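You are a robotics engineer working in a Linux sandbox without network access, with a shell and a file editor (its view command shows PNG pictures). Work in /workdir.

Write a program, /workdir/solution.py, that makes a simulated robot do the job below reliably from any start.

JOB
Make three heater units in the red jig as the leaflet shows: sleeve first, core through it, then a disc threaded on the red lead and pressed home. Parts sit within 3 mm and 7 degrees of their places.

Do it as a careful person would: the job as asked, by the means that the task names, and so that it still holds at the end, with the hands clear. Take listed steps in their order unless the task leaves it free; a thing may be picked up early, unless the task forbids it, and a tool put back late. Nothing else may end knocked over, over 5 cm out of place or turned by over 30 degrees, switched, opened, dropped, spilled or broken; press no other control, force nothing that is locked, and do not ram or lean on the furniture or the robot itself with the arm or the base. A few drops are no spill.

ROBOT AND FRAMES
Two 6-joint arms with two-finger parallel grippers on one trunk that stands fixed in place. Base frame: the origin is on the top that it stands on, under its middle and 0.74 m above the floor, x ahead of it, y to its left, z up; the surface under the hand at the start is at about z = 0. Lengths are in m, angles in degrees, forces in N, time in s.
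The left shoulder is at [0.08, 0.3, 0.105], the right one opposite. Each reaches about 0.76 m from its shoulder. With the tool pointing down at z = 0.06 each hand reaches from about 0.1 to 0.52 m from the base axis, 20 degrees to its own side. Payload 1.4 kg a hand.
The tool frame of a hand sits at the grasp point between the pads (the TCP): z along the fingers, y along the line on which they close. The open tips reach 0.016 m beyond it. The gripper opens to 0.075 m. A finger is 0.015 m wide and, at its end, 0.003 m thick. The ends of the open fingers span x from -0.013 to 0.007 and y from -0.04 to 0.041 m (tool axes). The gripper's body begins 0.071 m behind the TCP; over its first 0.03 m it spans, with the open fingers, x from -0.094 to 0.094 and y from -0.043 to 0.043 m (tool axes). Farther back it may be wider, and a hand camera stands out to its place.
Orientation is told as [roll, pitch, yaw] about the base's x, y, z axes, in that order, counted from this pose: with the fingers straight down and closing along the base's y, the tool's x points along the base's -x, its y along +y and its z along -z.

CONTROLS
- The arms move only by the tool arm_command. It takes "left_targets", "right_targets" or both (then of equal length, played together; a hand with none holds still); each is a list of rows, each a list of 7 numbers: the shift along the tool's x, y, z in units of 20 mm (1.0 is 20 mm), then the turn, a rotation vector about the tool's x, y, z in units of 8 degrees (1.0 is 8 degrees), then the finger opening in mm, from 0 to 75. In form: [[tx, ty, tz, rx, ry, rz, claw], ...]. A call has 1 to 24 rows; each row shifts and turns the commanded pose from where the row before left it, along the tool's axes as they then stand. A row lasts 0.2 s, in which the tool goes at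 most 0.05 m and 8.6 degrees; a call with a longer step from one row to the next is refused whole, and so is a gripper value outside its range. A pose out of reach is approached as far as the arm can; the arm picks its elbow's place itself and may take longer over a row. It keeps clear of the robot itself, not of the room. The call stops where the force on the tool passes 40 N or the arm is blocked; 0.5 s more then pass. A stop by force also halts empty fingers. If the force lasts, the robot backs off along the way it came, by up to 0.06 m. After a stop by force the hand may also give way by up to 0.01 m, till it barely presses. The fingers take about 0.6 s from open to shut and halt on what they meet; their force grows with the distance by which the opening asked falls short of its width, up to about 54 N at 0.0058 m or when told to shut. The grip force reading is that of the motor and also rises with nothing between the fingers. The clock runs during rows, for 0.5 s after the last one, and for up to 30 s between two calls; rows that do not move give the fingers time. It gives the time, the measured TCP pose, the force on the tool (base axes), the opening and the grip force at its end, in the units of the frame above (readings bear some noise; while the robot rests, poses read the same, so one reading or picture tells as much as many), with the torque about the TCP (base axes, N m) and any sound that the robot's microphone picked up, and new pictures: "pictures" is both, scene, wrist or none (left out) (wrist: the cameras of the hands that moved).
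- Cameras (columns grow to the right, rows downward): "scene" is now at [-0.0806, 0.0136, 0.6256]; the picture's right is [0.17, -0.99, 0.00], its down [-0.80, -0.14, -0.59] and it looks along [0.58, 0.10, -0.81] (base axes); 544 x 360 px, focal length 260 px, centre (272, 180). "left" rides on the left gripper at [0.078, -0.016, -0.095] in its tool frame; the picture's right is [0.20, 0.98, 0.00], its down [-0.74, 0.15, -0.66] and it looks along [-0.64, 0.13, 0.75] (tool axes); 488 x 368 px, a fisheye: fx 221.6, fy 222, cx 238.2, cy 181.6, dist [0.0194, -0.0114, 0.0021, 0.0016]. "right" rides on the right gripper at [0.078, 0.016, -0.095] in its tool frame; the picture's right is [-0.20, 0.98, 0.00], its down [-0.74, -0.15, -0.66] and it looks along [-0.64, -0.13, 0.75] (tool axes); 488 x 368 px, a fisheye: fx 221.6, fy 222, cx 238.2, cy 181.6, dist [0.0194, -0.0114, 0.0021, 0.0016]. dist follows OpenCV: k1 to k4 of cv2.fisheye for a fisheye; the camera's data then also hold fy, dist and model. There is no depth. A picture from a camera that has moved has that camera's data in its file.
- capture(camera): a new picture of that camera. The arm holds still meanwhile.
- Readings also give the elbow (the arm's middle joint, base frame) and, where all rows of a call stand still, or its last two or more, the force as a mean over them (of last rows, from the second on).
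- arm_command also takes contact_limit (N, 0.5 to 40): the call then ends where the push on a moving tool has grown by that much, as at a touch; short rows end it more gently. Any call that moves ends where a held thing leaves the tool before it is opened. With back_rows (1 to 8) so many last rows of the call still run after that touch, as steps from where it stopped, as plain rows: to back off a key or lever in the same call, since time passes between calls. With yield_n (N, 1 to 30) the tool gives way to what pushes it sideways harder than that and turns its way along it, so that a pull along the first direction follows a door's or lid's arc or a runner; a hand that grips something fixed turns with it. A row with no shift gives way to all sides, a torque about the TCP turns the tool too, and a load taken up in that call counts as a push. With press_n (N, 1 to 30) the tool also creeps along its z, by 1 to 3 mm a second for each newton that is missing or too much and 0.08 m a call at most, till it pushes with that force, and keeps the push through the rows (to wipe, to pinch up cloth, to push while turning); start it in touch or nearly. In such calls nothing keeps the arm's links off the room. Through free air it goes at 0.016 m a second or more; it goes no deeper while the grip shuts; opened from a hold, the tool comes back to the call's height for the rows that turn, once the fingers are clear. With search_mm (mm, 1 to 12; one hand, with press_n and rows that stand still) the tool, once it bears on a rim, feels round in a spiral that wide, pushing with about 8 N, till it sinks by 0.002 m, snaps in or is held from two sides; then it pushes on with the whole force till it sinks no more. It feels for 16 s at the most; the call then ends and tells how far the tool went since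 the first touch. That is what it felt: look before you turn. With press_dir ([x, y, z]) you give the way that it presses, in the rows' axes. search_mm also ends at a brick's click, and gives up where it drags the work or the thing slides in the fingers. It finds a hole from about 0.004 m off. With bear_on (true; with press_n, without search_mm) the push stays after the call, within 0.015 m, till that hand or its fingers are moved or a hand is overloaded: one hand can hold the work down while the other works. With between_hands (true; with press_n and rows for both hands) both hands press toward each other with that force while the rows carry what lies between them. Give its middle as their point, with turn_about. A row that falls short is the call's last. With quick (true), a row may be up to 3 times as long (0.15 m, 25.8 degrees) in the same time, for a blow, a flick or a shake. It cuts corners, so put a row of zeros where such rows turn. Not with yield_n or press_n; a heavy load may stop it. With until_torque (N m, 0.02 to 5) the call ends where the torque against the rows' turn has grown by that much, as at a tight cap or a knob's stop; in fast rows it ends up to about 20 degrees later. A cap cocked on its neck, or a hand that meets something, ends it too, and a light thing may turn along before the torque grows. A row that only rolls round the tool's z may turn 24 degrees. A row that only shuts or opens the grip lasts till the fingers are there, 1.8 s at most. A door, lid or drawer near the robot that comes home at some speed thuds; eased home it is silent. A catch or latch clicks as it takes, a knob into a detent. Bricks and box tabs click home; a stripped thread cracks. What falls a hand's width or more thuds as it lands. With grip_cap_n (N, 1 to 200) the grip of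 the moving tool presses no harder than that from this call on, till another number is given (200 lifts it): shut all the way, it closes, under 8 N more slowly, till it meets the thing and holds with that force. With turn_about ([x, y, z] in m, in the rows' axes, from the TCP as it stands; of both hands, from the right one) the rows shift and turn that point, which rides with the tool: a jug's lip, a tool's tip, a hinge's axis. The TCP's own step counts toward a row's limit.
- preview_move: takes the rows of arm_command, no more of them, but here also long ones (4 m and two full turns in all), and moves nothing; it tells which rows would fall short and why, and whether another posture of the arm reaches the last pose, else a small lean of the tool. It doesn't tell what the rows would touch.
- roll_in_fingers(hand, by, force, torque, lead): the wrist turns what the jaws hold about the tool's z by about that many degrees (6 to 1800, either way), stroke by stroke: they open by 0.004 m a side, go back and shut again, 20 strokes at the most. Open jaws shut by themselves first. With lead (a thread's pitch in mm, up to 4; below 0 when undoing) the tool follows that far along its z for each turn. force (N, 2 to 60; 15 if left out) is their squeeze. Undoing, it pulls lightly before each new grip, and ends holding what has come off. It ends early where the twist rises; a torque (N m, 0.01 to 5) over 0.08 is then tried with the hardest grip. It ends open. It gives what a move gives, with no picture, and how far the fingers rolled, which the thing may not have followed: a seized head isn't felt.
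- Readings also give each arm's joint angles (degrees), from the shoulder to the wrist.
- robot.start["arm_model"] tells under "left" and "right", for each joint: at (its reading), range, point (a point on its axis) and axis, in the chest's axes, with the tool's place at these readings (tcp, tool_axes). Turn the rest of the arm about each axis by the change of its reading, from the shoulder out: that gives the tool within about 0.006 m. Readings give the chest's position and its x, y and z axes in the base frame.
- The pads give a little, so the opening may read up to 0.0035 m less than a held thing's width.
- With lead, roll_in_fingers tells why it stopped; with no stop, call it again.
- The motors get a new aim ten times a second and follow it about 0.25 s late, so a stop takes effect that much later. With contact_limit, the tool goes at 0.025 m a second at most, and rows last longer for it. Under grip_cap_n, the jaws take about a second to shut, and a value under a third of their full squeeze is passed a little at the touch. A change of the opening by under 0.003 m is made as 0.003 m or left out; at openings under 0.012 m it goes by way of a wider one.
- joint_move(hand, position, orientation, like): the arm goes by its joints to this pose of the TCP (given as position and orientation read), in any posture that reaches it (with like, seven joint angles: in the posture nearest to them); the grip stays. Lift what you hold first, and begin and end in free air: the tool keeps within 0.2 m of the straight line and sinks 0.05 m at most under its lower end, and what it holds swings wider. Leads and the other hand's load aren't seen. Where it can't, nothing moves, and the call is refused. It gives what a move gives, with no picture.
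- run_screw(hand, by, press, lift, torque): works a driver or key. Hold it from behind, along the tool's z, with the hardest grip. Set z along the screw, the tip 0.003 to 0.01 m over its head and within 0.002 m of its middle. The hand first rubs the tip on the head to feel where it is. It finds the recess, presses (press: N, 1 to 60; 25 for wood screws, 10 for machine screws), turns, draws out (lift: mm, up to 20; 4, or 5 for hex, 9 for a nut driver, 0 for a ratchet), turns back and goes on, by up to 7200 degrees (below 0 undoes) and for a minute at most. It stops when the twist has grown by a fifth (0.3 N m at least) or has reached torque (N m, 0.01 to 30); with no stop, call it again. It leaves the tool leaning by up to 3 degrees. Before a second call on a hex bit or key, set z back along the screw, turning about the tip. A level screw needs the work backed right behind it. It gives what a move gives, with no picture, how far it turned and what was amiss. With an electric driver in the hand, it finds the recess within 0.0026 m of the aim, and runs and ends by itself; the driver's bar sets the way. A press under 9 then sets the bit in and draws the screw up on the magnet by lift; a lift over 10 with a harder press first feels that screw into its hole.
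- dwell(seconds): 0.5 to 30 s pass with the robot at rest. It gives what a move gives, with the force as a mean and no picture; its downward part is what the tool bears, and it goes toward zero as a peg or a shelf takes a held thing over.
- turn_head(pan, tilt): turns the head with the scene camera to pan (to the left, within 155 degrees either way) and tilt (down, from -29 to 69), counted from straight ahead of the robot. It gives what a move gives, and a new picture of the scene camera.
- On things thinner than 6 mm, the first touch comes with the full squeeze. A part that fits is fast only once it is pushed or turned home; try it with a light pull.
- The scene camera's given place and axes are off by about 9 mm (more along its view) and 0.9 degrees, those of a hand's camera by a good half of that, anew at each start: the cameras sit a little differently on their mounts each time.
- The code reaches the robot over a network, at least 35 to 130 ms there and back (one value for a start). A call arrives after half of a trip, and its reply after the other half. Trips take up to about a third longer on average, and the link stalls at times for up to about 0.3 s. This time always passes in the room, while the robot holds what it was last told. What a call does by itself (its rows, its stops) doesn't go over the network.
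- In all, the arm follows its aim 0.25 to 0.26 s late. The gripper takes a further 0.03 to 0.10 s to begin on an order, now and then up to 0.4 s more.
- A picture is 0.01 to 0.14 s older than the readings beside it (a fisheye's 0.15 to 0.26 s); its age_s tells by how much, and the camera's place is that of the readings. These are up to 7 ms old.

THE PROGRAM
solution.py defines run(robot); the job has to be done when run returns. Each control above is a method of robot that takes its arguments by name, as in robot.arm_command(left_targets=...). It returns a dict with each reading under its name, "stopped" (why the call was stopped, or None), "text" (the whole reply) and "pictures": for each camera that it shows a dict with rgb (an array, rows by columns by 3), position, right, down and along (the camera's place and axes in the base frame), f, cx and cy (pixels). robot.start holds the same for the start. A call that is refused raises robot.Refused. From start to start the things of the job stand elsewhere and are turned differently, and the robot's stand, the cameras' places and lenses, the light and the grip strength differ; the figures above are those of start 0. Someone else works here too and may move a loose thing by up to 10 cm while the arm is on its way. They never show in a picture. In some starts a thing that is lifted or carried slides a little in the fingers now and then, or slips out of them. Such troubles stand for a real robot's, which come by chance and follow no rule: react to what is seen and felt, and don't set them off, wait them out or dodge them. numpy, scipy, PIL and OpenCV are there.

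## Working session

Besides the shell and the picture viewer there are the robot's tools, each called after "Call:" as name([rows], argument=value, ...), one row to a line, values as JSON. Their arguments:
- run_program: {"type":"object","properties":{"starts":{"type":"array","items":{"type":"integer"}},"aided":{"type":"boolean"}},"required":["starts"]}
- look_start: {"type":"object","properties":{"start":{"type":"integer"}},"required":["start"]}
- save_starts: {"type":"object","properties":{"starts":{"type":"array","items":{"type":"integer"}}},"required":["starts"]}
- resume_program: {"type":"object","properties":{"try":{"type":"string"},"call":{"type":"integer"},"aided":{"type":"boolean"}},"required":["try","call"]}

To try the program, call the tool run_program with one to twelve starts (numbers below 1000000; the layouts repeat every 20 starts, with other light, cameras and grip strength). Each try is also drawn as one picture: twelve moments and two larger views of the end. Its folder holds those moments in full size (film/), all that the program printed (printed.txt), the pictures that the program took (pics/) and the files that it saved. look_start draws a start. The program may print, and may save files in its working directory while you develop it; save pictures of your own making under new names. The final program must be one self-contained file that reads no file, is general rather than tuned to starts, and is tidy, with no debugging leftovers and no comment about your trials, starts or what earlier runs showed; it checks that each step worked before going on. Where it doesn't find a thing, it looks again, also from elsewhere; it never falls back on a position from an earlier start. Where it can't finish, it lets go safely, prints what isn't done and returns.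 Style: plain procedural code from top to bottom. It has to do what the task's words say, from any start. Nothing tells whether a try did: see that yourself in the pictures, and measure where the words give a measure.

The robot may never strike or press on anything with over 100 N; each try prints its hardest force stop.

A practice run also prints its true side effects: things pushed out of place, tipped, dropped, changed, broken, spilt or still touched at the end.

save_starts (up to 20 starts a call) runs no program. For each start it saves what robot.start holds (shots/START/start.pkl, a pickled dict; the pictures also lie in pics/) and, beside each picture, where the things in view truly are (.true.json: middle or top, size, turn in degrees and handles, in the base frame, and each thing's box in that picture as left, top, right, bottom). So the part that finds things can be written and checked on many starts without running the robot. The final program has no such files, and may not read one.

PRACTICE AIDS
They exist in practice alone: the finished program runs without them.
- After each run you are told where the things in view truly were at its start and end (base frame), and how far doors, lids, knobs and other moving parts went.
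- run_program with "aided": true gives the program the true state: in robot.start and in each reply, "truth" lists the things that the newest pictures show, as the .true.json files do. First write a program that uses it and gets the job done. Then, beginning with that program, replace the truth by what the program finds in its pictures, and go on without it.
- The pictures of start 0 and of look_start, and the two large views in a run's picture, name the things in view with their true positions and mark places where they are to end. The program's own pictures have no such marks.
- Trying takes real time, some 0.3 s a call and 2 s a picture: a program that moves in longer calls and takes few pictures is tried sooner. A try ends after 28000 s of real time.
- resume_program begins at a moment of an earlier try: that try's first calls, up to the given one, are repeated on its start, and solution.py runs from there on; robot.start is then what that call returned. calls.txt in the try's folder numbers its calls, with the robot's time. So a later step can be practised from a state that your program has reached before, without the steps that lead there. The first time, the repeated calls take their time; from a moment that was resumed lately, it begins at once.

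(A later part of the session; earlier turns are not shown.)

View /workdir/v/a.png

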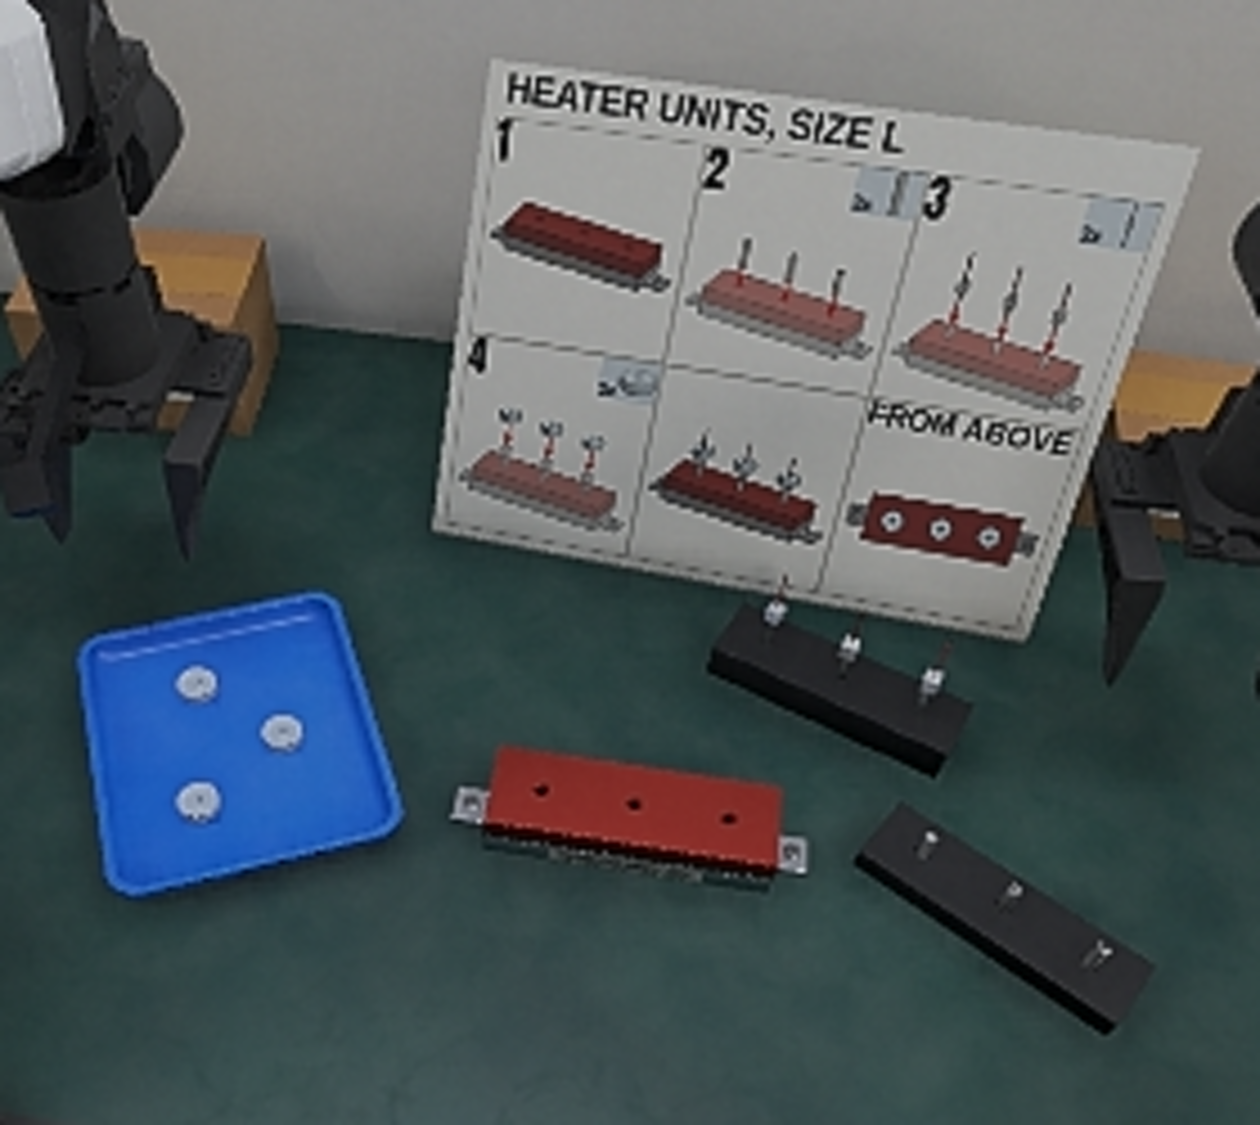

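View /workdir/v/b.png

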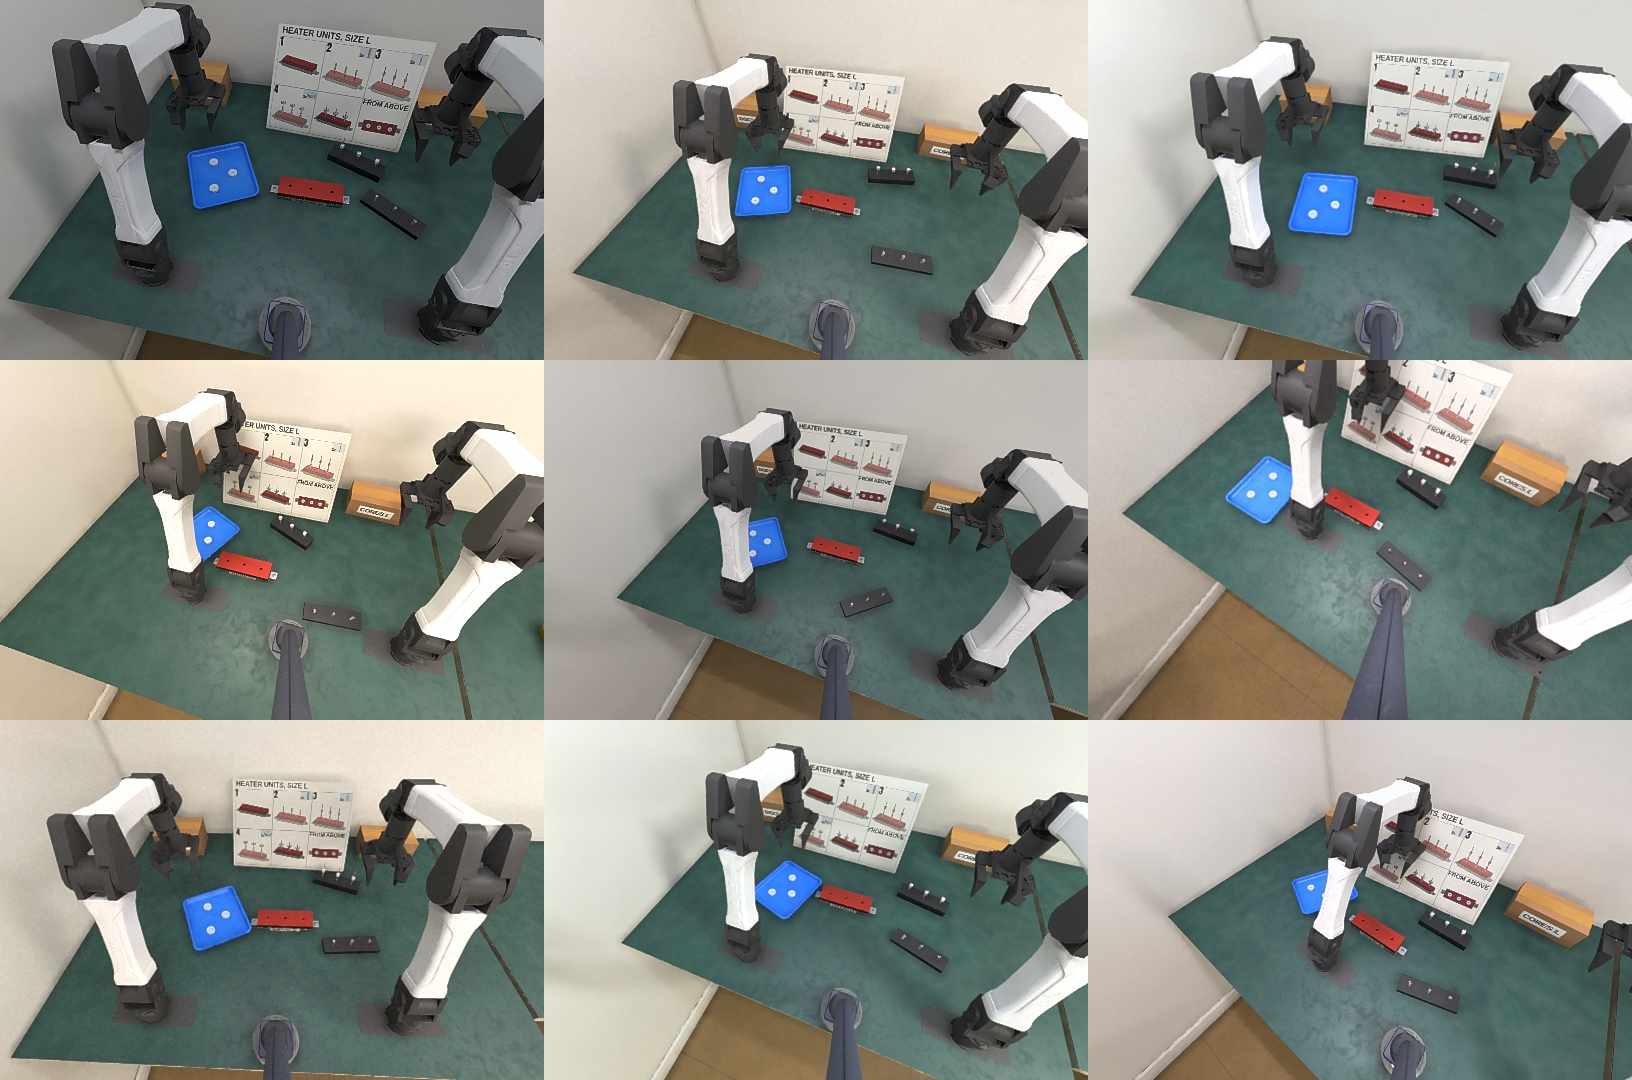

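View /workdir/v/c.png

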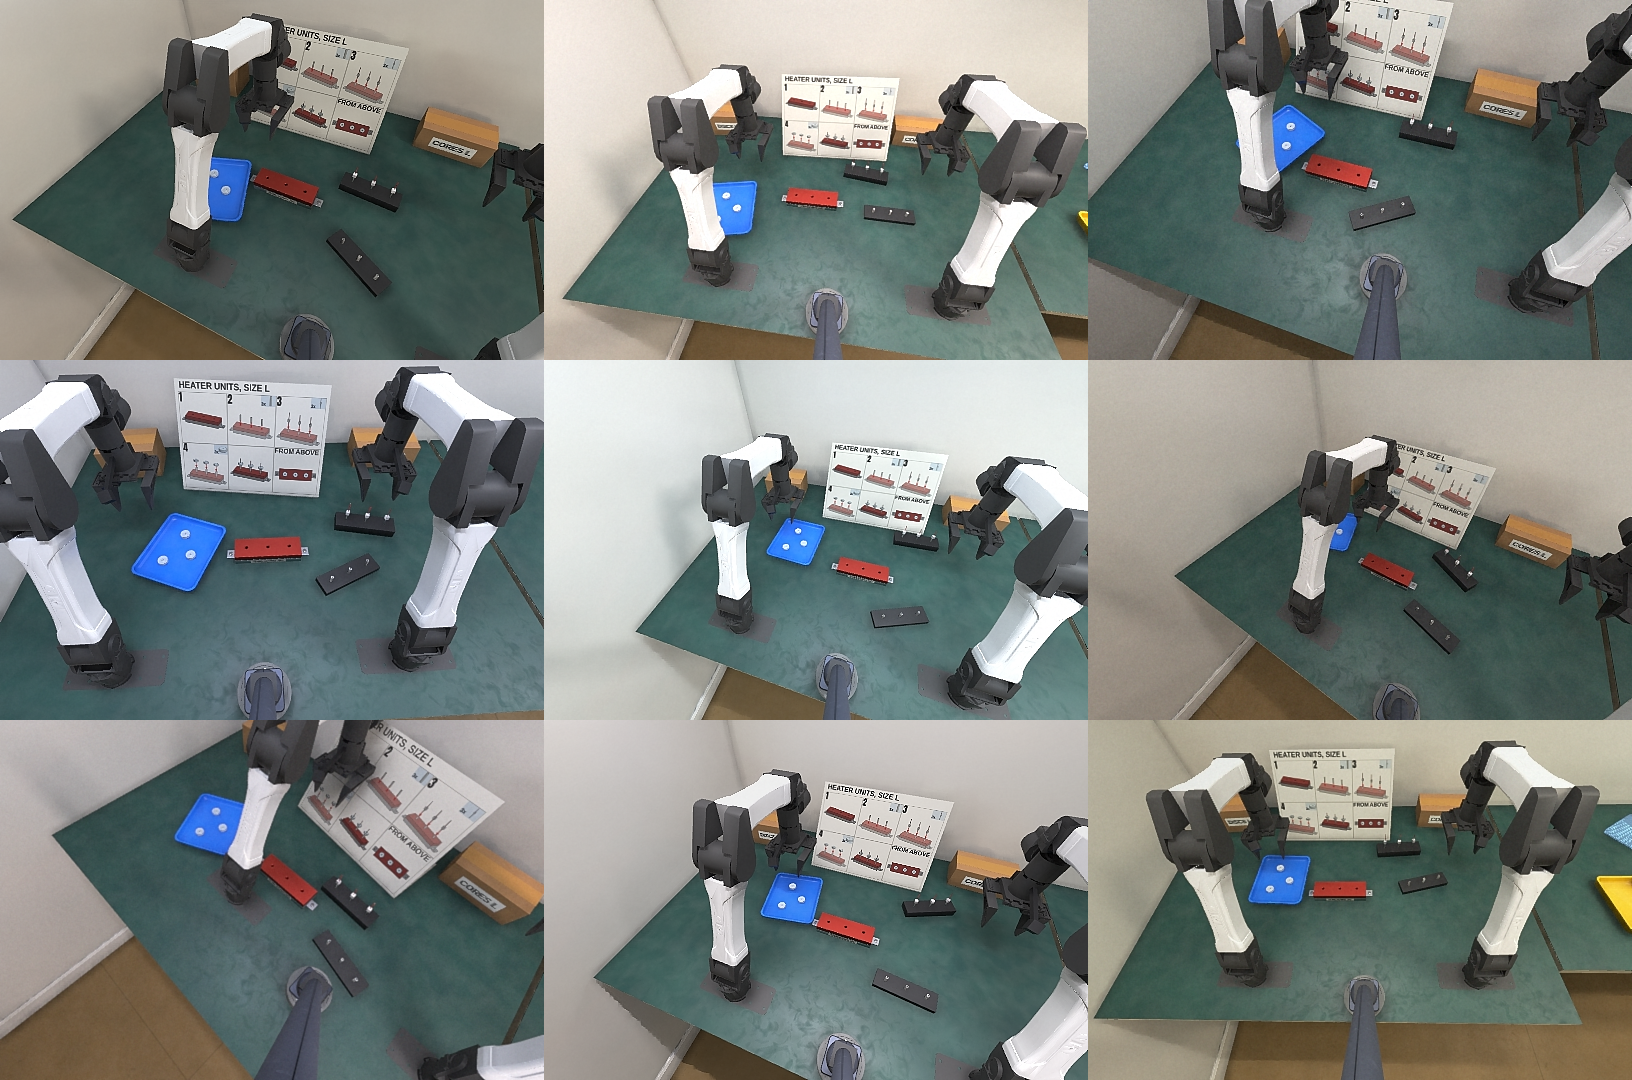

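```bash
cd /workdir; python3 -c "
import json,pickle
for i in range(20):
    T={}
    for c in ['scene','left','right']:
        for t in json.load(open(f'shots/{i}/pics/000_{c}.true.json'))['things']:
            T[(t['name'],tuple(t['centre']))]=t
    s=pickle.load(open(f'shots/{i}/start.pkl','rb'))
    print(i,s['left_position'],s['right_position'],s['head pan, tilt'],s['pictures']['scene']['position'],s['pictures']['scene']['f'],s['pictures']['left']['f'],s['pictures']['right']['f'],s['pictures']['right']['rgb'].shape)
    for k,t in sorted(T.items()):
        if 'carton' in k[0] or 'large' in k[0]: continue
        print('    ',t['name'],t['centre'],t['size'],t['yaw'],t['tilt'])
    print('     ',set((t['name'],tuple(t['size'])) for t in T.values() if 'large' in t['name']))
"
```

```text
0 [0.3972, 0.2975, 0.1315] [0.3995, -0.2985, 0.1308] [9.7, 54.0] [-0.0806  0.0136  0.6256] 260.4 221.6 221.6 (368, 488, 3)
     core holder [0.455, -0.142, 0.013] [0.16, 0.048, 0.026] -113.0 0
     leaflet [0.64, -0.07, 0.133] [0.42, 0.193, 0.265] -95.0 0
     shallow disc tray [0.348, 0.234, 0.008] [0.17, 0.2, 0.016] -64.0 0
     sleeve holder [0.306, -0.234, 0.008] [0.16, 0.048, 0.016] -123.0 0
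      {('large core', (0.009, 0.009, 0.085)), ('large disc', (0.025, 0.025, 0.008)), ('large sleeve', (0.006, 0.006, 0.03))}
1 [0.3982, 0.2979, 0.1294] [0.3989, -0.2983, 0.1307] [14.2, 50.7] [-0.0782  0.0208  0.6302] 221.3 221.6 221.6 (368, 488, 3)
     core holder [0.498, -0.115, 0.013] [0.16, 0.048, 0.026] -80.0 0
     leaflet [0.662, 0.119, 0.133] [0.42, 0.193, 0.265] -87.0 0
     shallow disc tray [0.331, 0.301, 0.008] [0.17, 0.2, 0.016] -70.0 0
     sleeve holder [0.2, -0.155, 0.008] [0.16, 0.048, 0.016] -87.0 0
      {('large core', (0.009, 0.009, 0.085)), ('large disc', (0.025, 0.025, 0.008))}
2 [0.3983, 0.2979, 0.1325] [0.399, -0.2979, 0.131] [12.8, 52.5] [-0.0797  0.0183  0.6277] 243.9 221.6 221.6 (368, 488, 3)
     core holder [0.478, -0.22, 0.013] [0.16, 0.048, 0.026] -92.0 0
     leaflet [0.669, -0.062, 0.133] [0.42, 0.193, 0.265] -87.0 0
     shallow disc tray [0.29, 0.207, 0.008] [0.17, 0.2, 0.016] -84.0 0
     sleeve holder [0.341, -0.225, 0.008] [0.16, 0.048, 0.016] -121.0 0
      {('large core', (0.009, 0.009, 0.085)), ('large disc', (0.025, 0.025, 0.008)), ('large sleeve', (0.006, 0.006, 0.03))}
3 [0.3976, 0.2975, 0.1316] [0.3987, -0.2977, 0.1308] [14.8, 56.5] [-0.085   0.0199  0.6221] 207.2 221.6 221.6 (368, 488, 3)
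     core holder [0.352, 0.064, 0.013] [0.16, 0.048, 0.026] -115.0 0
     leaflet [0.531, 0.153, 0.133] [0.42, 0.193, 0.265] -89.0 0
     shallow disc tray [0.263, 0.365, 0.008] [0.17, 0.2, 0.016] -115.0 0
     sleeve holder [0.098, -0.108, 0.008] [0.16, 0.048, 0.016] -86.0 0
      {('large core', (0.009, 0.009, 0.085)), ('large disc', (0.025, 0.025, 0.008))}
4 [0.3983, 0.2978, 0.1356] [0.3988, -0.298, 0.1307] [18.8, 54.0] [-0.0836  0.026   0.6255] 203.8 221.6 221.6 (368, 488, 3)
     core holder [0.485, -0.117, 0.013] [0.16, 0.048, 0.026] -98.0 0
     leaflet [0.656, 0.143, 0.133] [0.42, 0.193, 0.265] -86.0 0
     shallow disc tray [0.278, 0.362, 0.008] [0.17, 0.2, 0.016] -54.0 0
     sleeve holder [0.179, -0.059, 0.008] [0.16, 0.048, 0.016] -54.0 0
      {('large core', (0.009, 0.009, 0.085)), ('large disc', (0.025, 0.025, 0.008))}
5 [0.3966, 0.2982, 0.1319] [0.3992, -0.2981, 0.1307] [32.3, 68.8] [-0.1088  0.0323  0.6073] 222.2 221.6 221.6 (368, 488, 3)
     core holder [0.355, 0.08, 0.013] [0.16, 0.048, 0.026] -100.0 0
     leaflet [0.52, 0.219, 0.133] [0.42, 0.193, 0.265] -89.0 0
     shallow disc tray [0.102, 0.504, 0.008] [0.17, 0.2, 0.016] -91.0 0
     sleeve holder [0.103, 0.012, 0.008] [0.16, 0.048, 0.016] -102.0 0
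      {('large core', (0.009, 0.009, 0.085))}
6 [0.3985, 0.2973, 0.1315] [0.3978, -0.2981, 0.1308] [2.0, 51.1] [-0.0761  0.0029  0.6297] 230.9 221.6 221.6 (368, 488, 3)
     core holder [0.502, -0.203, 0.013] [0.16, 0.048, 0.026] -110.0 0
     leaflet [0.673, -0.035, 0.133] [0.42, 0.193, 0.265] -92.0 0
     shallow disc tray [0.341, 0.201, 0.008] [0.17, 0.2, 0.016] -64.0 0
     sleeve holder [0.254, -0.212, 0.008] [0.16, 0.048, 0.016] -86.0 0
      {('large core', (0.009, 0.009, 0.085)), ('large disc', (0.025, 0.025, 0.008)), ('large sleeve', (0.006, 0.006, 0.03))}
7 [0.3984, 0.2977, 0.1337] [0.3972, -0.298, 0.1313] [20.6, 56.0] [-0.0868  0.0276  0.6228] 214.6 221.6 221.6 (368, 488, 3)
     core holder [0.423, -0.163, 0.013] [0.16, 0.048, 0.026] -102.0 0
     leaflet [0.616, 0.148, 0.133] [0.42, 0.193, 0.265] -91.0 0
     shallow disc tray [0.309, 0.292, 0.008] [0.17, 0.2, 0.016] -108.0 0
     sleeve holder [0.238, -0.17, 0.008] [0.16, 0.048, 0.016] -108.0 0
      {('large core', (0.009, 0.009, 0.085)), ('large disc', (0.025, 0.025, 0.008)), ('large sleeve', (0.006, 0.006, 0.03))}
8 [0.3991, 0.2978, 0.1192] [0.3988, -0.2981, 0.1309] [37.9, 51.6] [-0.0926  0.0524  0.6265] 228.8 221.6 221.6 (368, 488, 3)
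     core holder [0.367, 0.065, 0.013] [0.16, 0.048, 0.026] -91.0 0
     leaflet [0.526, 0.214, 0.133] [0.42, 0.193, 0.265] -85.0 0
     shallow disc tray [0.262, 0.49, 0.008] [0.17, 0.2, 0.016] -118.0 0
     sleeve holder [0.16, 0.015, 0.008] [0.16, 0.048, 0.016] -74.0 0
      {('large core', (0.009, 0.009, 0.085)), ('large disc', (0.025, 0.025, 0.008))}
9 [0.3991, 0.2973, 0.1201] [0.3973, -0.298, 0.1311] [24.3, 53.3] [-0.0857  0.0335  0.6265] 273.3 221.6 221.6 (368, 488, 3)
     core holder [0.414, -0.033, 0.013] [0.16, 0.048, 0.026] -94.0 0
     leaflet [0.651, 0.209, 0.133] [0.42, 0.193, 0.265] -89.0 0
     shallow disc tray [0.252, 0.359, 0.008] [0.17, 0.2, 0.016] -71.0 0
     sleeve holder [0.21, -0.051, 0.008] [0.16, 0.048, 0.016] -120.0 0
      {('large core', (0.009, 0.009, 0.085)), ('large disc', (0.025, 0.025, 0.008))}
10 [0.3988, 0.2978, 0.1252] [0.3983, -0.2981, 0.1309] [8.0, 50.6] [-0.0763  0.0118  0.6305] 214.7 221.6 221.6 (368, 488, 3)
     core holder [0.463, -0.103, 0.013] [0.16, 0.048, 0.026] -99.0 0
     leaflet [0.641, 0.026, 0.133] [0.42, 0.193, 0.265] -88.0 0
     shallow disc tray [0.264, 0.357, 0.008] [0.17, 0.2, 0.016] -78.0 0
     sleeve holder [0.301, -0.176, 0.008] [0.16, 0.048, 0.016] -91.0 0
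      {('large core', (0.009, 0.009, 0.085)), ('large disc', (0.025, 0.025, 0.008)), ('large sleeve', (0.006, 0.006, 0.03))}
11 [0.3999, 0.2976, 0.1135] [0.3976, -0.2979, 0.1309] [17.4, 60.8] [-0.0914  0.0215  0.6165] 260.8 221.6 221.6 (368, 488, 3)
     core holder [0.424, -0.025, 0.013] [0.16, 0.048, 0.026] -90.0 0
     leaflet [0.578, 0.212, 0.133] [0.42, 0.193, 0.265] -90.0 0
     shallow disc tray [0.29, 0.381, 0.008] [0.17, 0.2, 0.016] -116.0 0
     sleeve holder [0.152, 0.041, 0.008] [0.16, 0.048, 0.016] -57.0 0
      {('large core', (0.009, 0.009, 0.085)), ('large disc', (0.025, 0.025, 0.008))}
12 [0.3992, 0.2978, 0.1257] [0.3985, -0.2979, 0.1308] [-2.9, 55.6] [-0.0813 -0.004   0.6234] 274.4 221.6 221.6 (368, 488, 3)
     core holder [0.403, -0.292, 0.013] [0.16, 0.048, 0.026] -102.0 0
     leaflet [0.643, 0.013, 0.133] [0.42, 0.193, 0.265] -97.0 0
     shallow disc tray [0.343, 0.207, 0.008] [0.17, 0.2, 0.016] -112.0 0
     sleeve holder [0.252, -0.217, 0.008] [0.16, 0.048, 0.016] -66.0 0
      {('large core', (0.009, 0.009, 0.085)), ('large disc', (0.025, 0.025, 0.008)), ('large sleeve', (0.006, 0.006, 0.03))}
13 [0.3992, 0.2977, 0.1185] [0.3988, -0.2977, 0.1309] [16.0, 49.2] [-0.0772  0.0238  0.6326] 203.2 221.6 221.6 (368, 488, 3)
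     core holder [0.519, -0.198, 0.013] [0.16, 0.048, 0.026] -87.0 0
     leaflet [0.665, -0.02, 0.133] [0.42, 0.193, 0.265] -89.0 0
     shallow disc tray [0.402, 0.247, 0.008] [0.17, 0.2, 0.016] -93.0 0
     sleeve holder [0.202, -0.148, 0.008] [0.16, 0.048, 0.016] -69.0 0
      {('large core', (0.009, 0.009, 0.085)), ('large disc', (0.025, 0.025, 0.008))}
14 [0.399, 0.2977, 0.1195] [0.3987, -0.2982, 0.1307] [30.4, 48.1] [-0.0848  0.0442  0.6341] 216.9 221.6 221.6 (368, 488, 3)
     core holder [0.453, -0.012, 0.013] [0.16, 0.048, 0.026] -121.0 0
     leaflet [0.656, 0.209, 0.133] [0.42, 0.193, 0.265] -92.0 0
     shallow disc tray [0.4, 0.457, 0.008] [0.17, 0.2, 0.016] -73.0 0
     sleeve holder [0.23, -0.006, 0.008] [0.16, 0.048, 0.016] -108.0 0
      {('large core', (0.009, 0.009, 0.085)), ('large disc', (0.025, 0.025, 0.008))}
15 [0.3982, 0.2979, 0.1316] [0.3994, -0.2978, 0.1302] [45.2, 64.5] [-0.1129  0.0474  0.612 ] 251.1 221.6 221.6 (368, 488, 3)
     core holder [0.25, 0.068, 0.013] [0.16, 0.048, 0.026] -94.0 0
     leaflet [0.482, 0.179, 0.133] [0.42, 0.193, 0.265] -99.0 0
     shallow disc tray [0.171, 0.529, 0.008] [0.17, 0.2, 0.016] -64.0 0
     sleeve holder [0.107, -0.012, 0.008] [0.16, 0.048, 0.016] -104.0 0
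      {('large core', (0.009, 0.009, 0.085))}
16 [0.3981, 0.2973, 0.1352] [0.3993, -0.2977, 0.131] [19.7, 51.1] [-0.0809  0.0284  0.6298] 230.1 221.6 221.6 (368, 488, 3)
     core holder [0.505, -0.156, 0.013] [0.16, 0.048, 0.026] -67.0 0
     leaflet [0.676, 0.08, 0.133] [0.42, 0.193, 0.265] -90.0 0
     shallow disc tray [0.398, 0.286, 0.008] [0.17, 0.2, 0.016] -81.0 0
     sleeve holder [0.208, -0.115, 0.008] [0.16, 0.048, 0.016] -95.0 0
      {('large core', (0.009, 0.009, 0.085)), ('large disc', (0.025, 0.025, 0.008))}
17 [0.3999, 0.2979, 0.1117] [0.3985, -0.2981, 0.1308] [0.0, 57.5] [-0.0837 -0.      0.6206] 222.0 221.6 221.6 (368, 488, 3)
     core holder [0.519, -0.127, 0.013] [0.16, 0.048, 0.026] -86.0 0
     leaflet [0.674, 0.11, 0.133] [0.42, 0.193, 0.265] -90.0 0
     shallow disc tray [0.384, 0.29, 0.008] [0.17, 0.2, 0.016] -92.0 0
     sleeve holder [0.365, -0.199, 0.008] [0.16, 0.048, 0.016] -76.0 0
      {('large core', (0.009, 0.009, 0.085)), ('large disc', (0.025, 0.025, 0.008)), ('large sleeve', (0.006, 0.006, 0.03))}
18 [0.1873, 0.6264, 0.1161] [0.3977, -0.2979, 0.1311] [14.9, 58.2] [-0.0872  0.0194  0.6198] 280.2 221.6 221.6 (368, 488, 3)
     core holder [0.496, -0.07, 0.013] [0.16, 0.048, 0.026] -116.0 0
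     shallow disc tray [0.26, 0.448, 0.008] [0.17, 0.2, 0.016] -73.0 0
     sleeve holder [0.213, -0.01, 0.008] [0.16, 0.048, 0.016] -118.0 0
      {('large core', (0.009, 0.009, 0.085)), ('large disc', (0.025, 0.025, 0.008))}
19 [0.4001, 0.2979, 0.1102] [0.3992, -0.2982, 0.1309] [3.7, 58.8] [-0.0855  0.0048  0.6191] 248.0 221.6 221.6 (368, 488, 3)
     core holder [0.395, -0.054, 0.013] [0.16, 0.048, 0.026] -100.0 0
     leaflet [0.643, 0.168, 0.133] [0.42, 0.193, 0.265] -90.0 0
     shallow disc tray [0.31, 0.289, 0.008] [0.17, 0.2, 0.016] -70.0 0
     sleeve holder [0.231, -0.174, 0.008] [0.16, 0.048, 0.016] -99.0 0
      {('large core', (0.009, 0.009, 0.085)), ('large disc', (0.025, 0.025, 0.008))}
```

Call:
look_start(start=3)

```text
time: 0.0
left_position: [0.3976, 0.2975, 0.1316]
left_orientation: [-0.2, 0.1, 0.1]
left_force: [0.2, 0.2, 0.3]
left_wrist_torque: [0.03, 0.03, -0.05]
left_opening: 0.0751
left_grip_force: 0.1
left_joint angles: [0.3, 24.9, 0.0, 72.6, 82.5, 89.8, 0.4]
left_elbow: [0.191, 0.299, 0.3441]
right_position: [0.3987, -0.2977, 0.1308]
right_orientation: [0.2, -0.2, -0.4]
right_force: [0.0, 0.0, -0.6]
right_wrist_torque: [0.0, -0.01, -0.01]
right_opening: 0.0751
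right_grip_force: 0.1
right_joint angles: [0.3, 24.9, 0.0, 72.8, 82.1, 89.9, 0.7]
right_elbow: [0.1912, -0.2989, 0.3452]
chest position: [0.0001, 0.0001, 0.1049]
chest axes: [[1.0, 0.0, 0.0], [0.0, 1.0, 0.0], [0.0, 0.0, 1.0]]
head pan, tilt: [14.8, 56.5]
pictures: runs/002_start3/pics/000_scene.png, runs/002_start3/pics/000_right.png, runs/002_start3/pics/000_left.png
```

```bash
cd /workdir; ls -R runs; python3 -c "
import cv2,numpy as np
ims=[cv2.imread(f'shots/{i}/pics/000_scene.png') for i in (18,19)]
a=np.hstack(ims)
ims=[cv2.imread(f'shots/{i}/pics/000_{c}.png') for i,c in ((12,'right'),(12,'left'))]
b=np.hstack(ims)
cv2.imwrite('v/a.png',a)
cv2.imwrite('v/b.png',cv2.resize(b,None,fx=2,fy=2,interpolation=cv2.INTER_CUBIC))
"
```

```text
runs:
002_start3

runs/002_start3:
pics

runs/002_start3/pics:
000_left.json
000_left.png
000_right.json
000_right.png
000_scene.json
000_scene.png
```

View /workdir/v/a.png

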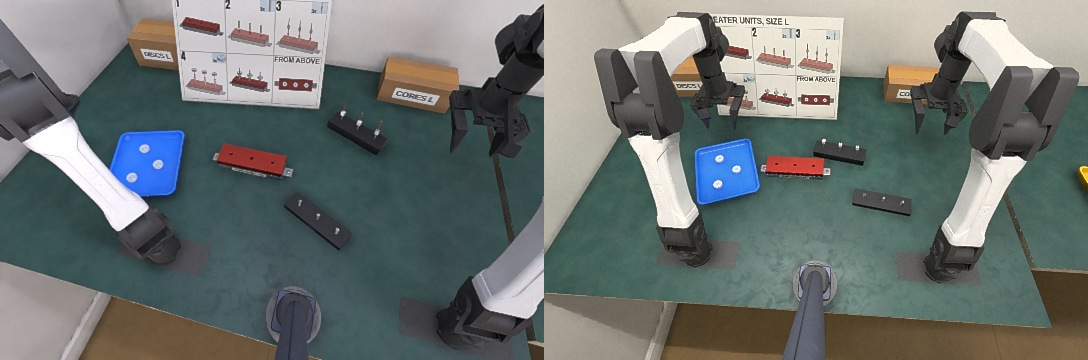

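View /workdir/v/b.png

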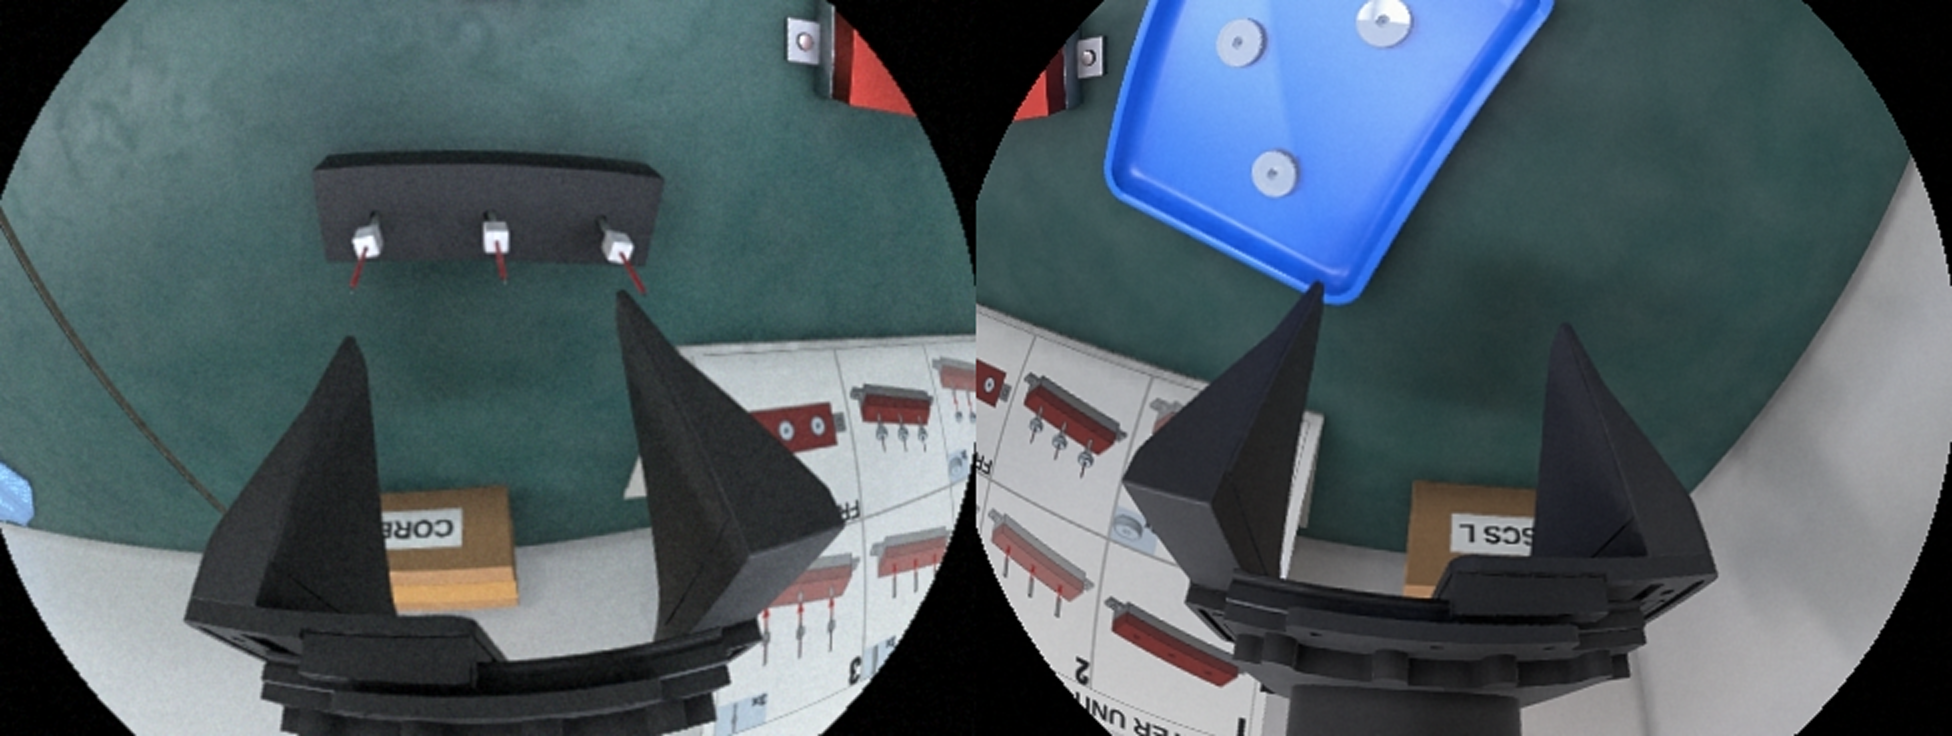

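```bash
cd /workdir; python3 -c "
import cv2,numpy as np
im=cv2.imread('runs/002_start3/pics/000_scene.png')
cv2.imwrite('v/a.png',cv2.resize(im,None,fx=2.5,fy=2.5,interpolation=cv2.INTER_CUBIC))
"; cat runs/002_start3/pics/000_scene.json; python3 -c "
import pickle
s=pickle.load(open('/workdir/shots/18/start.pkl','rb'))
print(s['text']); print(s['arm_model'])"
```

```text
{"position": [-0.085, 0.0199, 0.6221], "right": [0.2559, -0.9667, 0.0], "down": [-0.806, -0.2134, -0.5521], "along": [0.5337, 0.1413, -0.8338], "f": 207.2, "cx": 272.0, "cy": 180.0, "age_s": 0.015}time: 0.0
left_position: [0.1873, 0.6264, 0.1161]
left_orientation: [0.5, 0.3, 0.0]
left_force: [-0.4, -0.1, 0.3]
left_wrist_torque: [0.01, 0.01, 0.01]
left_opening: 0.075
left_grip_force: 0.0
left_joint angles: [-62.1, 21.1, 0.0, 81.6, 77.0, 90.5, -62.1]
left_elbow: [0.1141, 0.402, 0.3511]
right_position: [0.3977, -0.2979, 0.1311]
right_orientation: [0.1, 0.1, -0.2]
right_force: [0.4, 0.1, 0.4]
right_wrist_torque: [0.02, 0.01, 0.02]
right_opening: 0.075
right_grip_force: 0.0
right_joint angles: [0.2, 25.0, 0.0, 72.6, 82.5, 89.9, 0.4]
right_elbow: [0.191, -0.299, 0.3439]
chest position: [0.0, 0.0, 0.1049]
chest axes: [[1.0, 0.0, 0.0], [0.0, 1.0, 0.0], [0.0, 0.0, 1.0]]
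head pan, tilt: [14.9, 58.2]
{'left': {'at': [-62.09, 21.09, 0.0, 81.58, 77.0, 90.54, -62.06], 'range': [[-148.0, 173.0], [-88.0, 118.0], [0.0, 0.0], [2.0, 175.0], [-88.0, 88.0], [2.0, 178.0], [-118.0, 118.0]], 'point': [[0.06, 0.3, -0.0409], [0.0694, 0.3177, 0.0], [0.0694, 0.3177, 0.0], [0.1139, 0.4016, 0.2464], [0.2319, 0.6245, 0.2512], [0.2506, 0.6598, 0.1774], [0.2319, 0.6252, 0.1419]], 'axis': [[0.0, 0.0, -1.0], [-0.8837, 0.4681, 0.0], [0.0, 0.0, 0.0], [-0.8837, 0.4681, 0.0], [-0.8837, 0.4681, 0.0], [0.4681, 0.8836, 0.0059], [0.0055, -0.0095, 0.9999]], 'slides': [False, False, False, False, False, False, False], 'tcp': [0.1872, 0.6264, 0.0111], 'tool_axes': [[-1.0, -0.0006, 0.0055], [-0.0005, 1.0, 0.0096], [-0.0055, 0.0095, -0.9999]]}, 'right': {'at': [0.24, 24.97, 0.0, 72.63, 82.5, 89.86, 0.43], 'range': [[-148.0, 173.0], [-88.0, 118.0], [0.0, 0.0], [2.0, 175.0], [-88.0, 88.0], [2.0, 178.0], [-118.0, 118.0]], 'point': [[0.06, -0.3, -0.0409], [0.08, -0.2999, 0.0], [0.08, -0.2999, 0.0], [0.1914, -0.2994, 0.2394], [0.4422, -0.2984, 0.2664], [0.4816, -0.2982, 0.1924], [0.442, -0.2983, 0.1571]], 'axis': [[0.0, 0.0, 1.0], [-0.0042, 1.0, 0.0], [0.0, 0.0, 0.0], [-0.0042, 1.0, 0.0], [-0.0042, 1.0, 0.0], [-1.0, -0.0042, 0.0018], [-0.0018, 0.0024, -1.0]], 'slides': [False, False, False, False, False, False, False], 'tcp': [0.3978, -0.2979, 0.0262], 'tool_axes': [[-1.0, 0.0034, 0.0018], [0.0034, 1.0, 0.0024], [-0.0018, 0.0024, -1.0]]}}
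```

View /workdir/v/a.png

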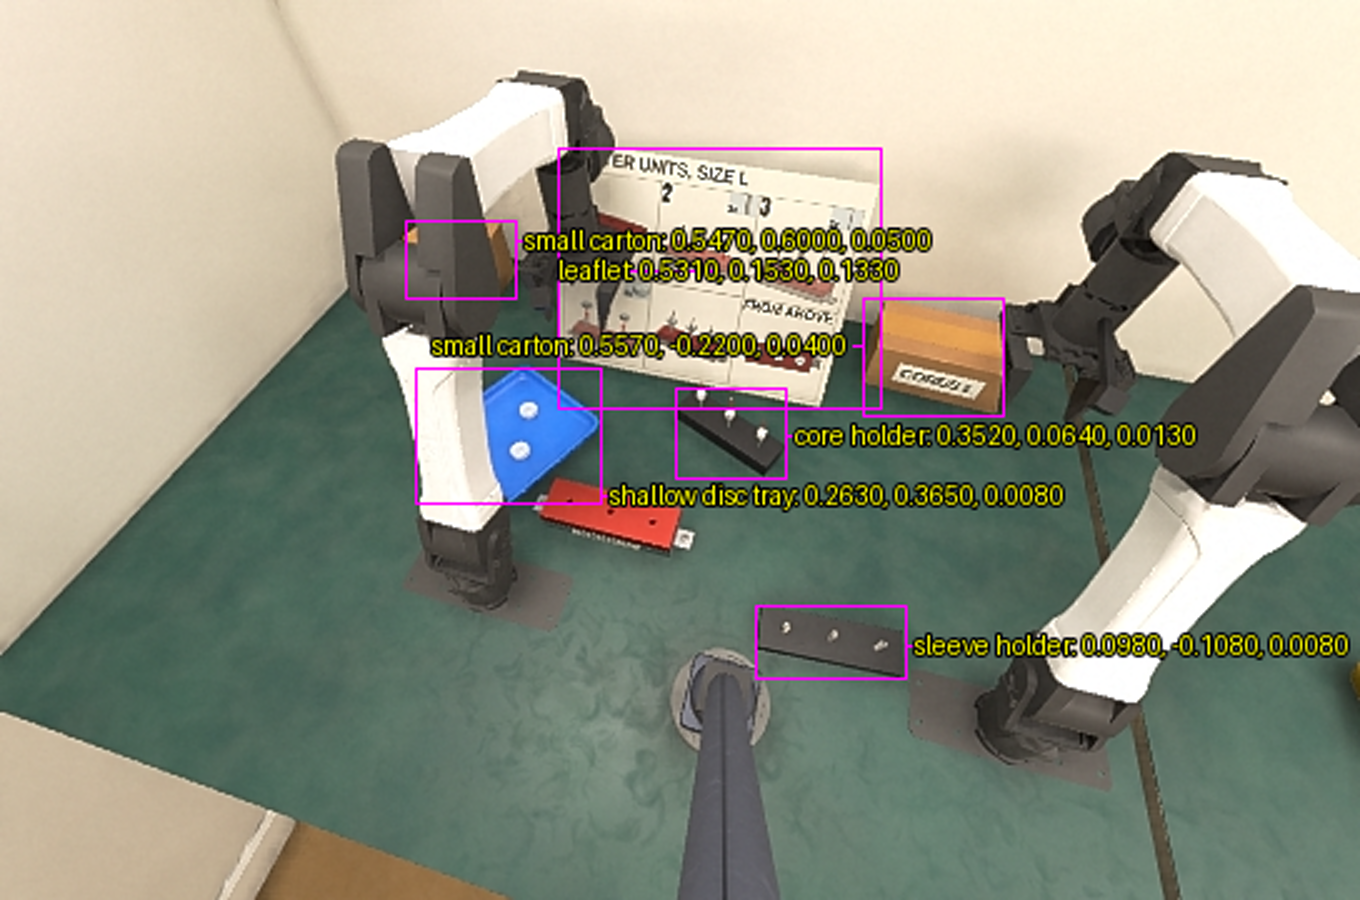

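```bash
mkdir -p /workdir/dev && cd /workdir/dev && cat > kin.py <<'EOF'
import numpy as np, pickle
from scipy.spatial.transform import Rotation as Rot
DOWN=np.diag([-1.,1.,-1.])
J=[0,1,3,4,5,6]
def model(start,hand):
    m=start['arm_model'][hand]; c=np.array(start['chest position'])
    return dict(at=np.array(m['at'])[J],rng=np.array(m['range'])[J],pt=np.array(m['point'])[J]+c,ax=np.array(m['axis'])[J],tcp=np.array(m['tcp'])+c,R=np.array(m['tool_axes']).T)
def fk(m,q,full=False):
    R=np.eye(3);t=np.zeros(3);pts=[];axs=[]
    for i in range(6):
        a=m['ax'][i]/np.linalg.norm(m['ax'][i])
        pts.append(R@m['pt'][i]+t);axs.append(R@a)
        Ri=Rot.from_rotvec(a*np.radians(q[i]-m['at'][i])).as_matrix()
        t=t+R@(m['pt'][i]-Ri@m['pt'][i]);R=R@Ri
    if full: return R@m['tcp']+t,R@m['R'],np.array(pts),np.array(axs)
    return R@m['tcp']+t,R@m['R']
def ik(m,p,R,q=None):
    q=np.array(m['at'] if q is None else q,float)
    for it in range(100):
        pp,RR,pts,axs=fk(m,q,True)
        e=np.r_[p-pp,0.2*Rot.from_matrix(R@RR.T).as_rotvec()]
        if np.linalg.norm(e)<1e-5:break
        Jm=np.vstack([np.cross(axs,pp-pts).T,0.2*axs.T])
        d=np.degrees(Jm.T@np.linalg.solve(Jm@Jm.T+1e-5*np.eye(6),e))
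        d*=min(1,15/np.abs(d).max())
        q=np.clip(q+d,m['rng'][:,0],m['rng'][:,1])
    return q,np.linalg.norm(e)
def ori(yaw,lean=0):
    return Rot.from_euler('z',yaw,degrees=True).as_matrix()@Rot.from_euler('y',-lean,degrees=True).as_matrix()@DOWN
if __name__=='__main__':
    s=pickle.load(open('../shots/0/start.pkl','rb'))
    m=model(s,'right')
    s18=pickle.load(open('../shots/18/start.pkl','rb'))
    print(fk(model(s,'left'),np.array(s18['left_joint angles'])[J]),s18['left_position'])
    np.set_printoptions(precision=0,suppress=True,linewidth=200)
    for lean in (0,10,20,30,45):
      print('lean',lean)
      for z in (0.02,0.05,0.09,0.13,0.17):
        row=''
        for r in np.arange(0.1,0.62,0.04):
            q,e=ik(m,np.array([0.06+r,-0.3,z]),ori(0,lean))
            row+=(' %.2f:%3d/%3d'%(r,q[2],q[3]) if e<1e-3 else ' %.2f:  ---  '%r)
        print(z,row)
EOF
python3 kin.py
```

```text
(array([0.18724261, 0.62635207, 0.115919  ]), array([[-9.99994374e-01, -6.69033960e-05, -5.23644260e-03],
       [-1.25238939e-04,  9.99967975e-01,  8.75808560e-03],
       [ 5.23123238e-03,  8.75356033e-03, -9.99960602e-01]])) [0.1873, 0.6264, 0.1161]
lean 0
0.02  0.10:148/ 57 0.14:141/ 52 0.18:134/ 50 0.22:125/ 50 0.26:116/ 52 0.30:105/ 54 0.34: 93/ 58 0.38: 79/ 63 0.42: 62/ 70 0.46: 33/ 83 0.50:  ---   0.54:  ---   0.58:  ---  
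0.05  0.10:142/ 65 0.14:136/ 60 0.18:129/ 58 0.22:121/ 58 0.26:111/ 58 0.30:101/ 61 0.34: 89/ 64 0.38: 74/ 69 0.42: 56/ 77 0.46:  ---   0.50:  ---   0.54:  ---   0.58:  ---  
0.09  0.10:134/ 75 0.14:128/ 70 0.18:121/ 68 0.22:113/ 67 0.26:104/ 67 0.30: 94/ 69 0.34: 81/ 73 0.38: 66/ 78 0.42: 44/ 87 0.46:  ---   0.50:  ---   0.54:  ---   0.58:  ---  
0.13  0.10:124/ 83 0.14:119/ 79 0.18:112/ 77 0.22:105/ 76 0.26: 96/ 76 0.30: 85/ 78 0.34: 72/ 82 0.38:  ---   0.42:  ---   0.46:  ---   0.50:  ---   0.54:  ---   0.58:  ---  
0.17  0.10:  ---   0.14:  ---   0.18:103/ 86 0.22: 95/ 85 0.26: 86/ 86 0.30:  ---   0.34:  ---   0.38:  ---   0.42:  ---   0.46:  ---   0.50:  ---   0.54:  ---   0.58:  ---  
lean 10
0.02  0.10:153/ 55 0.14:148/ 48 0.18:141/ 44 0.22:134/ 42 0.26:125/ 41 0.30:116/ 42 0.34:105/ 45 0.38: 93/ 48 0.42: 80/ 53 0.46: 62/ 60 0.50: 35/ 73 0.54:  ---   0.58:  ---  
0.05  0.10:146/ 63 0.14:142/ 56 0.18:136/ 52 0.22:129/ 49 0.26:120/ 49 0.30:111/ 49 0.34:101/ 51 0.38: 89/ 55 0.42: 75/ 60 0.46: 56/ 67 0.50:  ---   0.54:  ---   0.58:  ---  
0.09  0.10:137/ 72 0.14:133/ 66 0.18:127/ 61 0.22:121/ 59 0.26:113/ 58 0.30:104/ 58 0.34: 93/ 60 0.38: 81/ 63 0.42: 66/ 68 0.46: 44/ 77 0.50:  ---   0.54:  ---   0.58:  ---  
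0.13  0.10:127/ 80 0.14:123/ 74 0.18:118/ 71 0.22:112/ 68 0.26:104/ 67 0.30: 95/ 67 0.34: 85/ 69 0.38: 72/ 73 0.42: 54/ 79 0.46:  ---   0.50:  ---   0.54:  ---   0.58:  ---  
0.17  0.10:117/ 88 0.14:113/ 83 0.18:108/ 79 0.22:102/ 77 0.26: 94/ 76 0.30: 85/ 77 0.34: 74/ 79 0.38: 59/ 83 0.42:  ---   0.46:  ---   0.50:  ---   0.54:  ---   0.58:  ---  
lean 20
0.02  0.10:157/ 56 0.14:154/ 45 0.18:149/ 37 0.22:142/ 33 0.26:135/ 31 0.30:126/ 30 0.34:117/ 32 0.38:106/ 34 0.42: 95/ 37 0.46: 81/ 42 0.50: 64/ 49 0.54: 38/ 61 0.58:  ---  
0.05  0.10:150/ 62 0.14:147/ 53 0.18:143/ 46 0.22:137/ 41 0.26:130/ 38 0.30:121/ 38 0.34:112/ 38 0.38:102/ 40 0.42: 90/ 44 0.46: 76/ 48 0.50: 58/ 56 0.54: 24/ 71 0.58:  ---  
0.09  0.10:141/ 70 0.14:138/ 62 0.18:134/ 55 0.22:129/ 51 0.26:122/ 48 0.30:114/ 47 0.34:105/ 47 0.38: 95/ 49 0.42: 83/ 52 0.46: 68/ 57 0.50: 47/ 66 0.54:  ---   0.58:  ---  
0.13  0.10:131/ 77 0.14:128/ 70 0.18:125/ 64 0.22:120/ 60 0.26:113/ 57 0.30:106/ 56 0.34: 97/ 56 0.38: 86/ 58 0.42: 73/ 61 0.46: 57/ 67 0.50: 26/ 81 0.54:  ---   0.58:  ---  
0.17  0.10:120/ 83 0.14:118/ 77 0.18:114/ 72 0.22:109/ 69 0.26:103/ 66 0.30: 96/ 65 0.34: 87/ 66 0.38: 75/ 68 0.42: 61/ 72 0.46: 39/ 80 0.50:  ---   0.54:  ---   0.58:  ---  
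lean 30
0.02  0.10:161/ 58 0.14:160/ 44 0.18:156/ 32 0.22:151/ 24 0.26:144/ 20 0.30:137/ 18 0.34:128/ 18 0.38:119/ 19 0.42:108/ 21 0.46: 96/ 25 0.50: 83/ 30 0.54: 67/ 37 0.58: 43/ 48
0.05  0.10:154/ 63 0.14:153/ 50 0.18:150/ 40 0.22:145/ 33 0.26:139/ 28 0.30:132/ 26 0.34:124/ 25 0.38:114/ 26 0.42:104/ 28 0.46: 92/ 31 0.50: 79/ 36 0.54: 61/ 43 0.58: 33/ 56
0.09  0.10:144/ 68 0.14:143/ 58 0.18:141/ 49 0.22:137/ 43 0.26:131/ 38 0.30:124/ 36 0.34:116/ 35 0.38:108/ 35 0.42: 97/ 37 0.46: 85/ 40 0.50: 71/ 45 0.54: 51/ 52 0.58:  ---  
0.13  0.10:134/ 74 0.14:133/ 65 0.18:131/ 58 0.22:127/ 52 0.26:122/ 48 0.30:116/ 45 0.34:108/ 44 0.38: 99/ 44 0.42: 89/ 46 0.46: 77/ 49 0.50: 61/ 54 0.54: 35/ 65 0.58:  ---  
0.17  0.10:124/ 79 0.14:123/ 72 0.18:121/ 65 0.22:117/ 60 0.26:112/ 56 0.30:106/ 54 0.34: 99/ 53 0.38: 90/ 53 0.42: 79/ 55 0.46: 65/ 59 0.50: 46/ 66 0.54:  ---   0.58:  ---  
lean 45
0.02  0.10:  ---   0.14:167/ 48 0.18:167/ 28 0.22:164/ 13 0.26:159/  3 0.30:152/ -2 0.34:144/ -4 0.38:135/ -4 0.42:126/ -3 0.46:116/  0 0.50:105/  2 0.54: 92/  7 0.58: 78/ 13
0.05  0.10:  ---   0.14:160/ 50 0.18:160/ 35 0.22:158/ 22 0.26:153/ 13 0.30:147/  7 0.34:140/  4 0.38:132/  3 0.42:122/  4 0.46:112/  5 0.50:101/  9 0.54: 89/ 13 0.58: 74/ 19
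0.09  0.10:149/ 67 0.14:151/ 54 0.18:151/ 42 0.22:149/ 32 0.26:145/ 24 0.30:140/ 18 0.34:133/ 14 0.38:125/ 13 0.42:117/ 13 0.46:107/ 14 0.50: 96/ 17 0.54: 83/ 21 0.58: 67/ 27
0.13  0.10:140/ 70 0.14:141/ 59 0.18:141/ 49 0.22:139/ 40 0.26:136/ 33 0.30:131/ 28 0.34:125/ 24 0.38:118/ 22 0.42:109/ 22 0.46:100/ 23 0.50: 88/ 26 0.54: 75/ 30 0.58: 58/ 36
0.17  0.10:130/ 73 0.14:131/ 64 0.18:131/ 55 0.22:129/ 48 0.26:126/ 41 0.30:122/ 37 0.34:116/ 33 0.38:109/ 32 0.42:101/ 31 0.46: 91/ 32 0.50: 79/ 35 0.54: 65/ 39 0.58: 44/ 47
```

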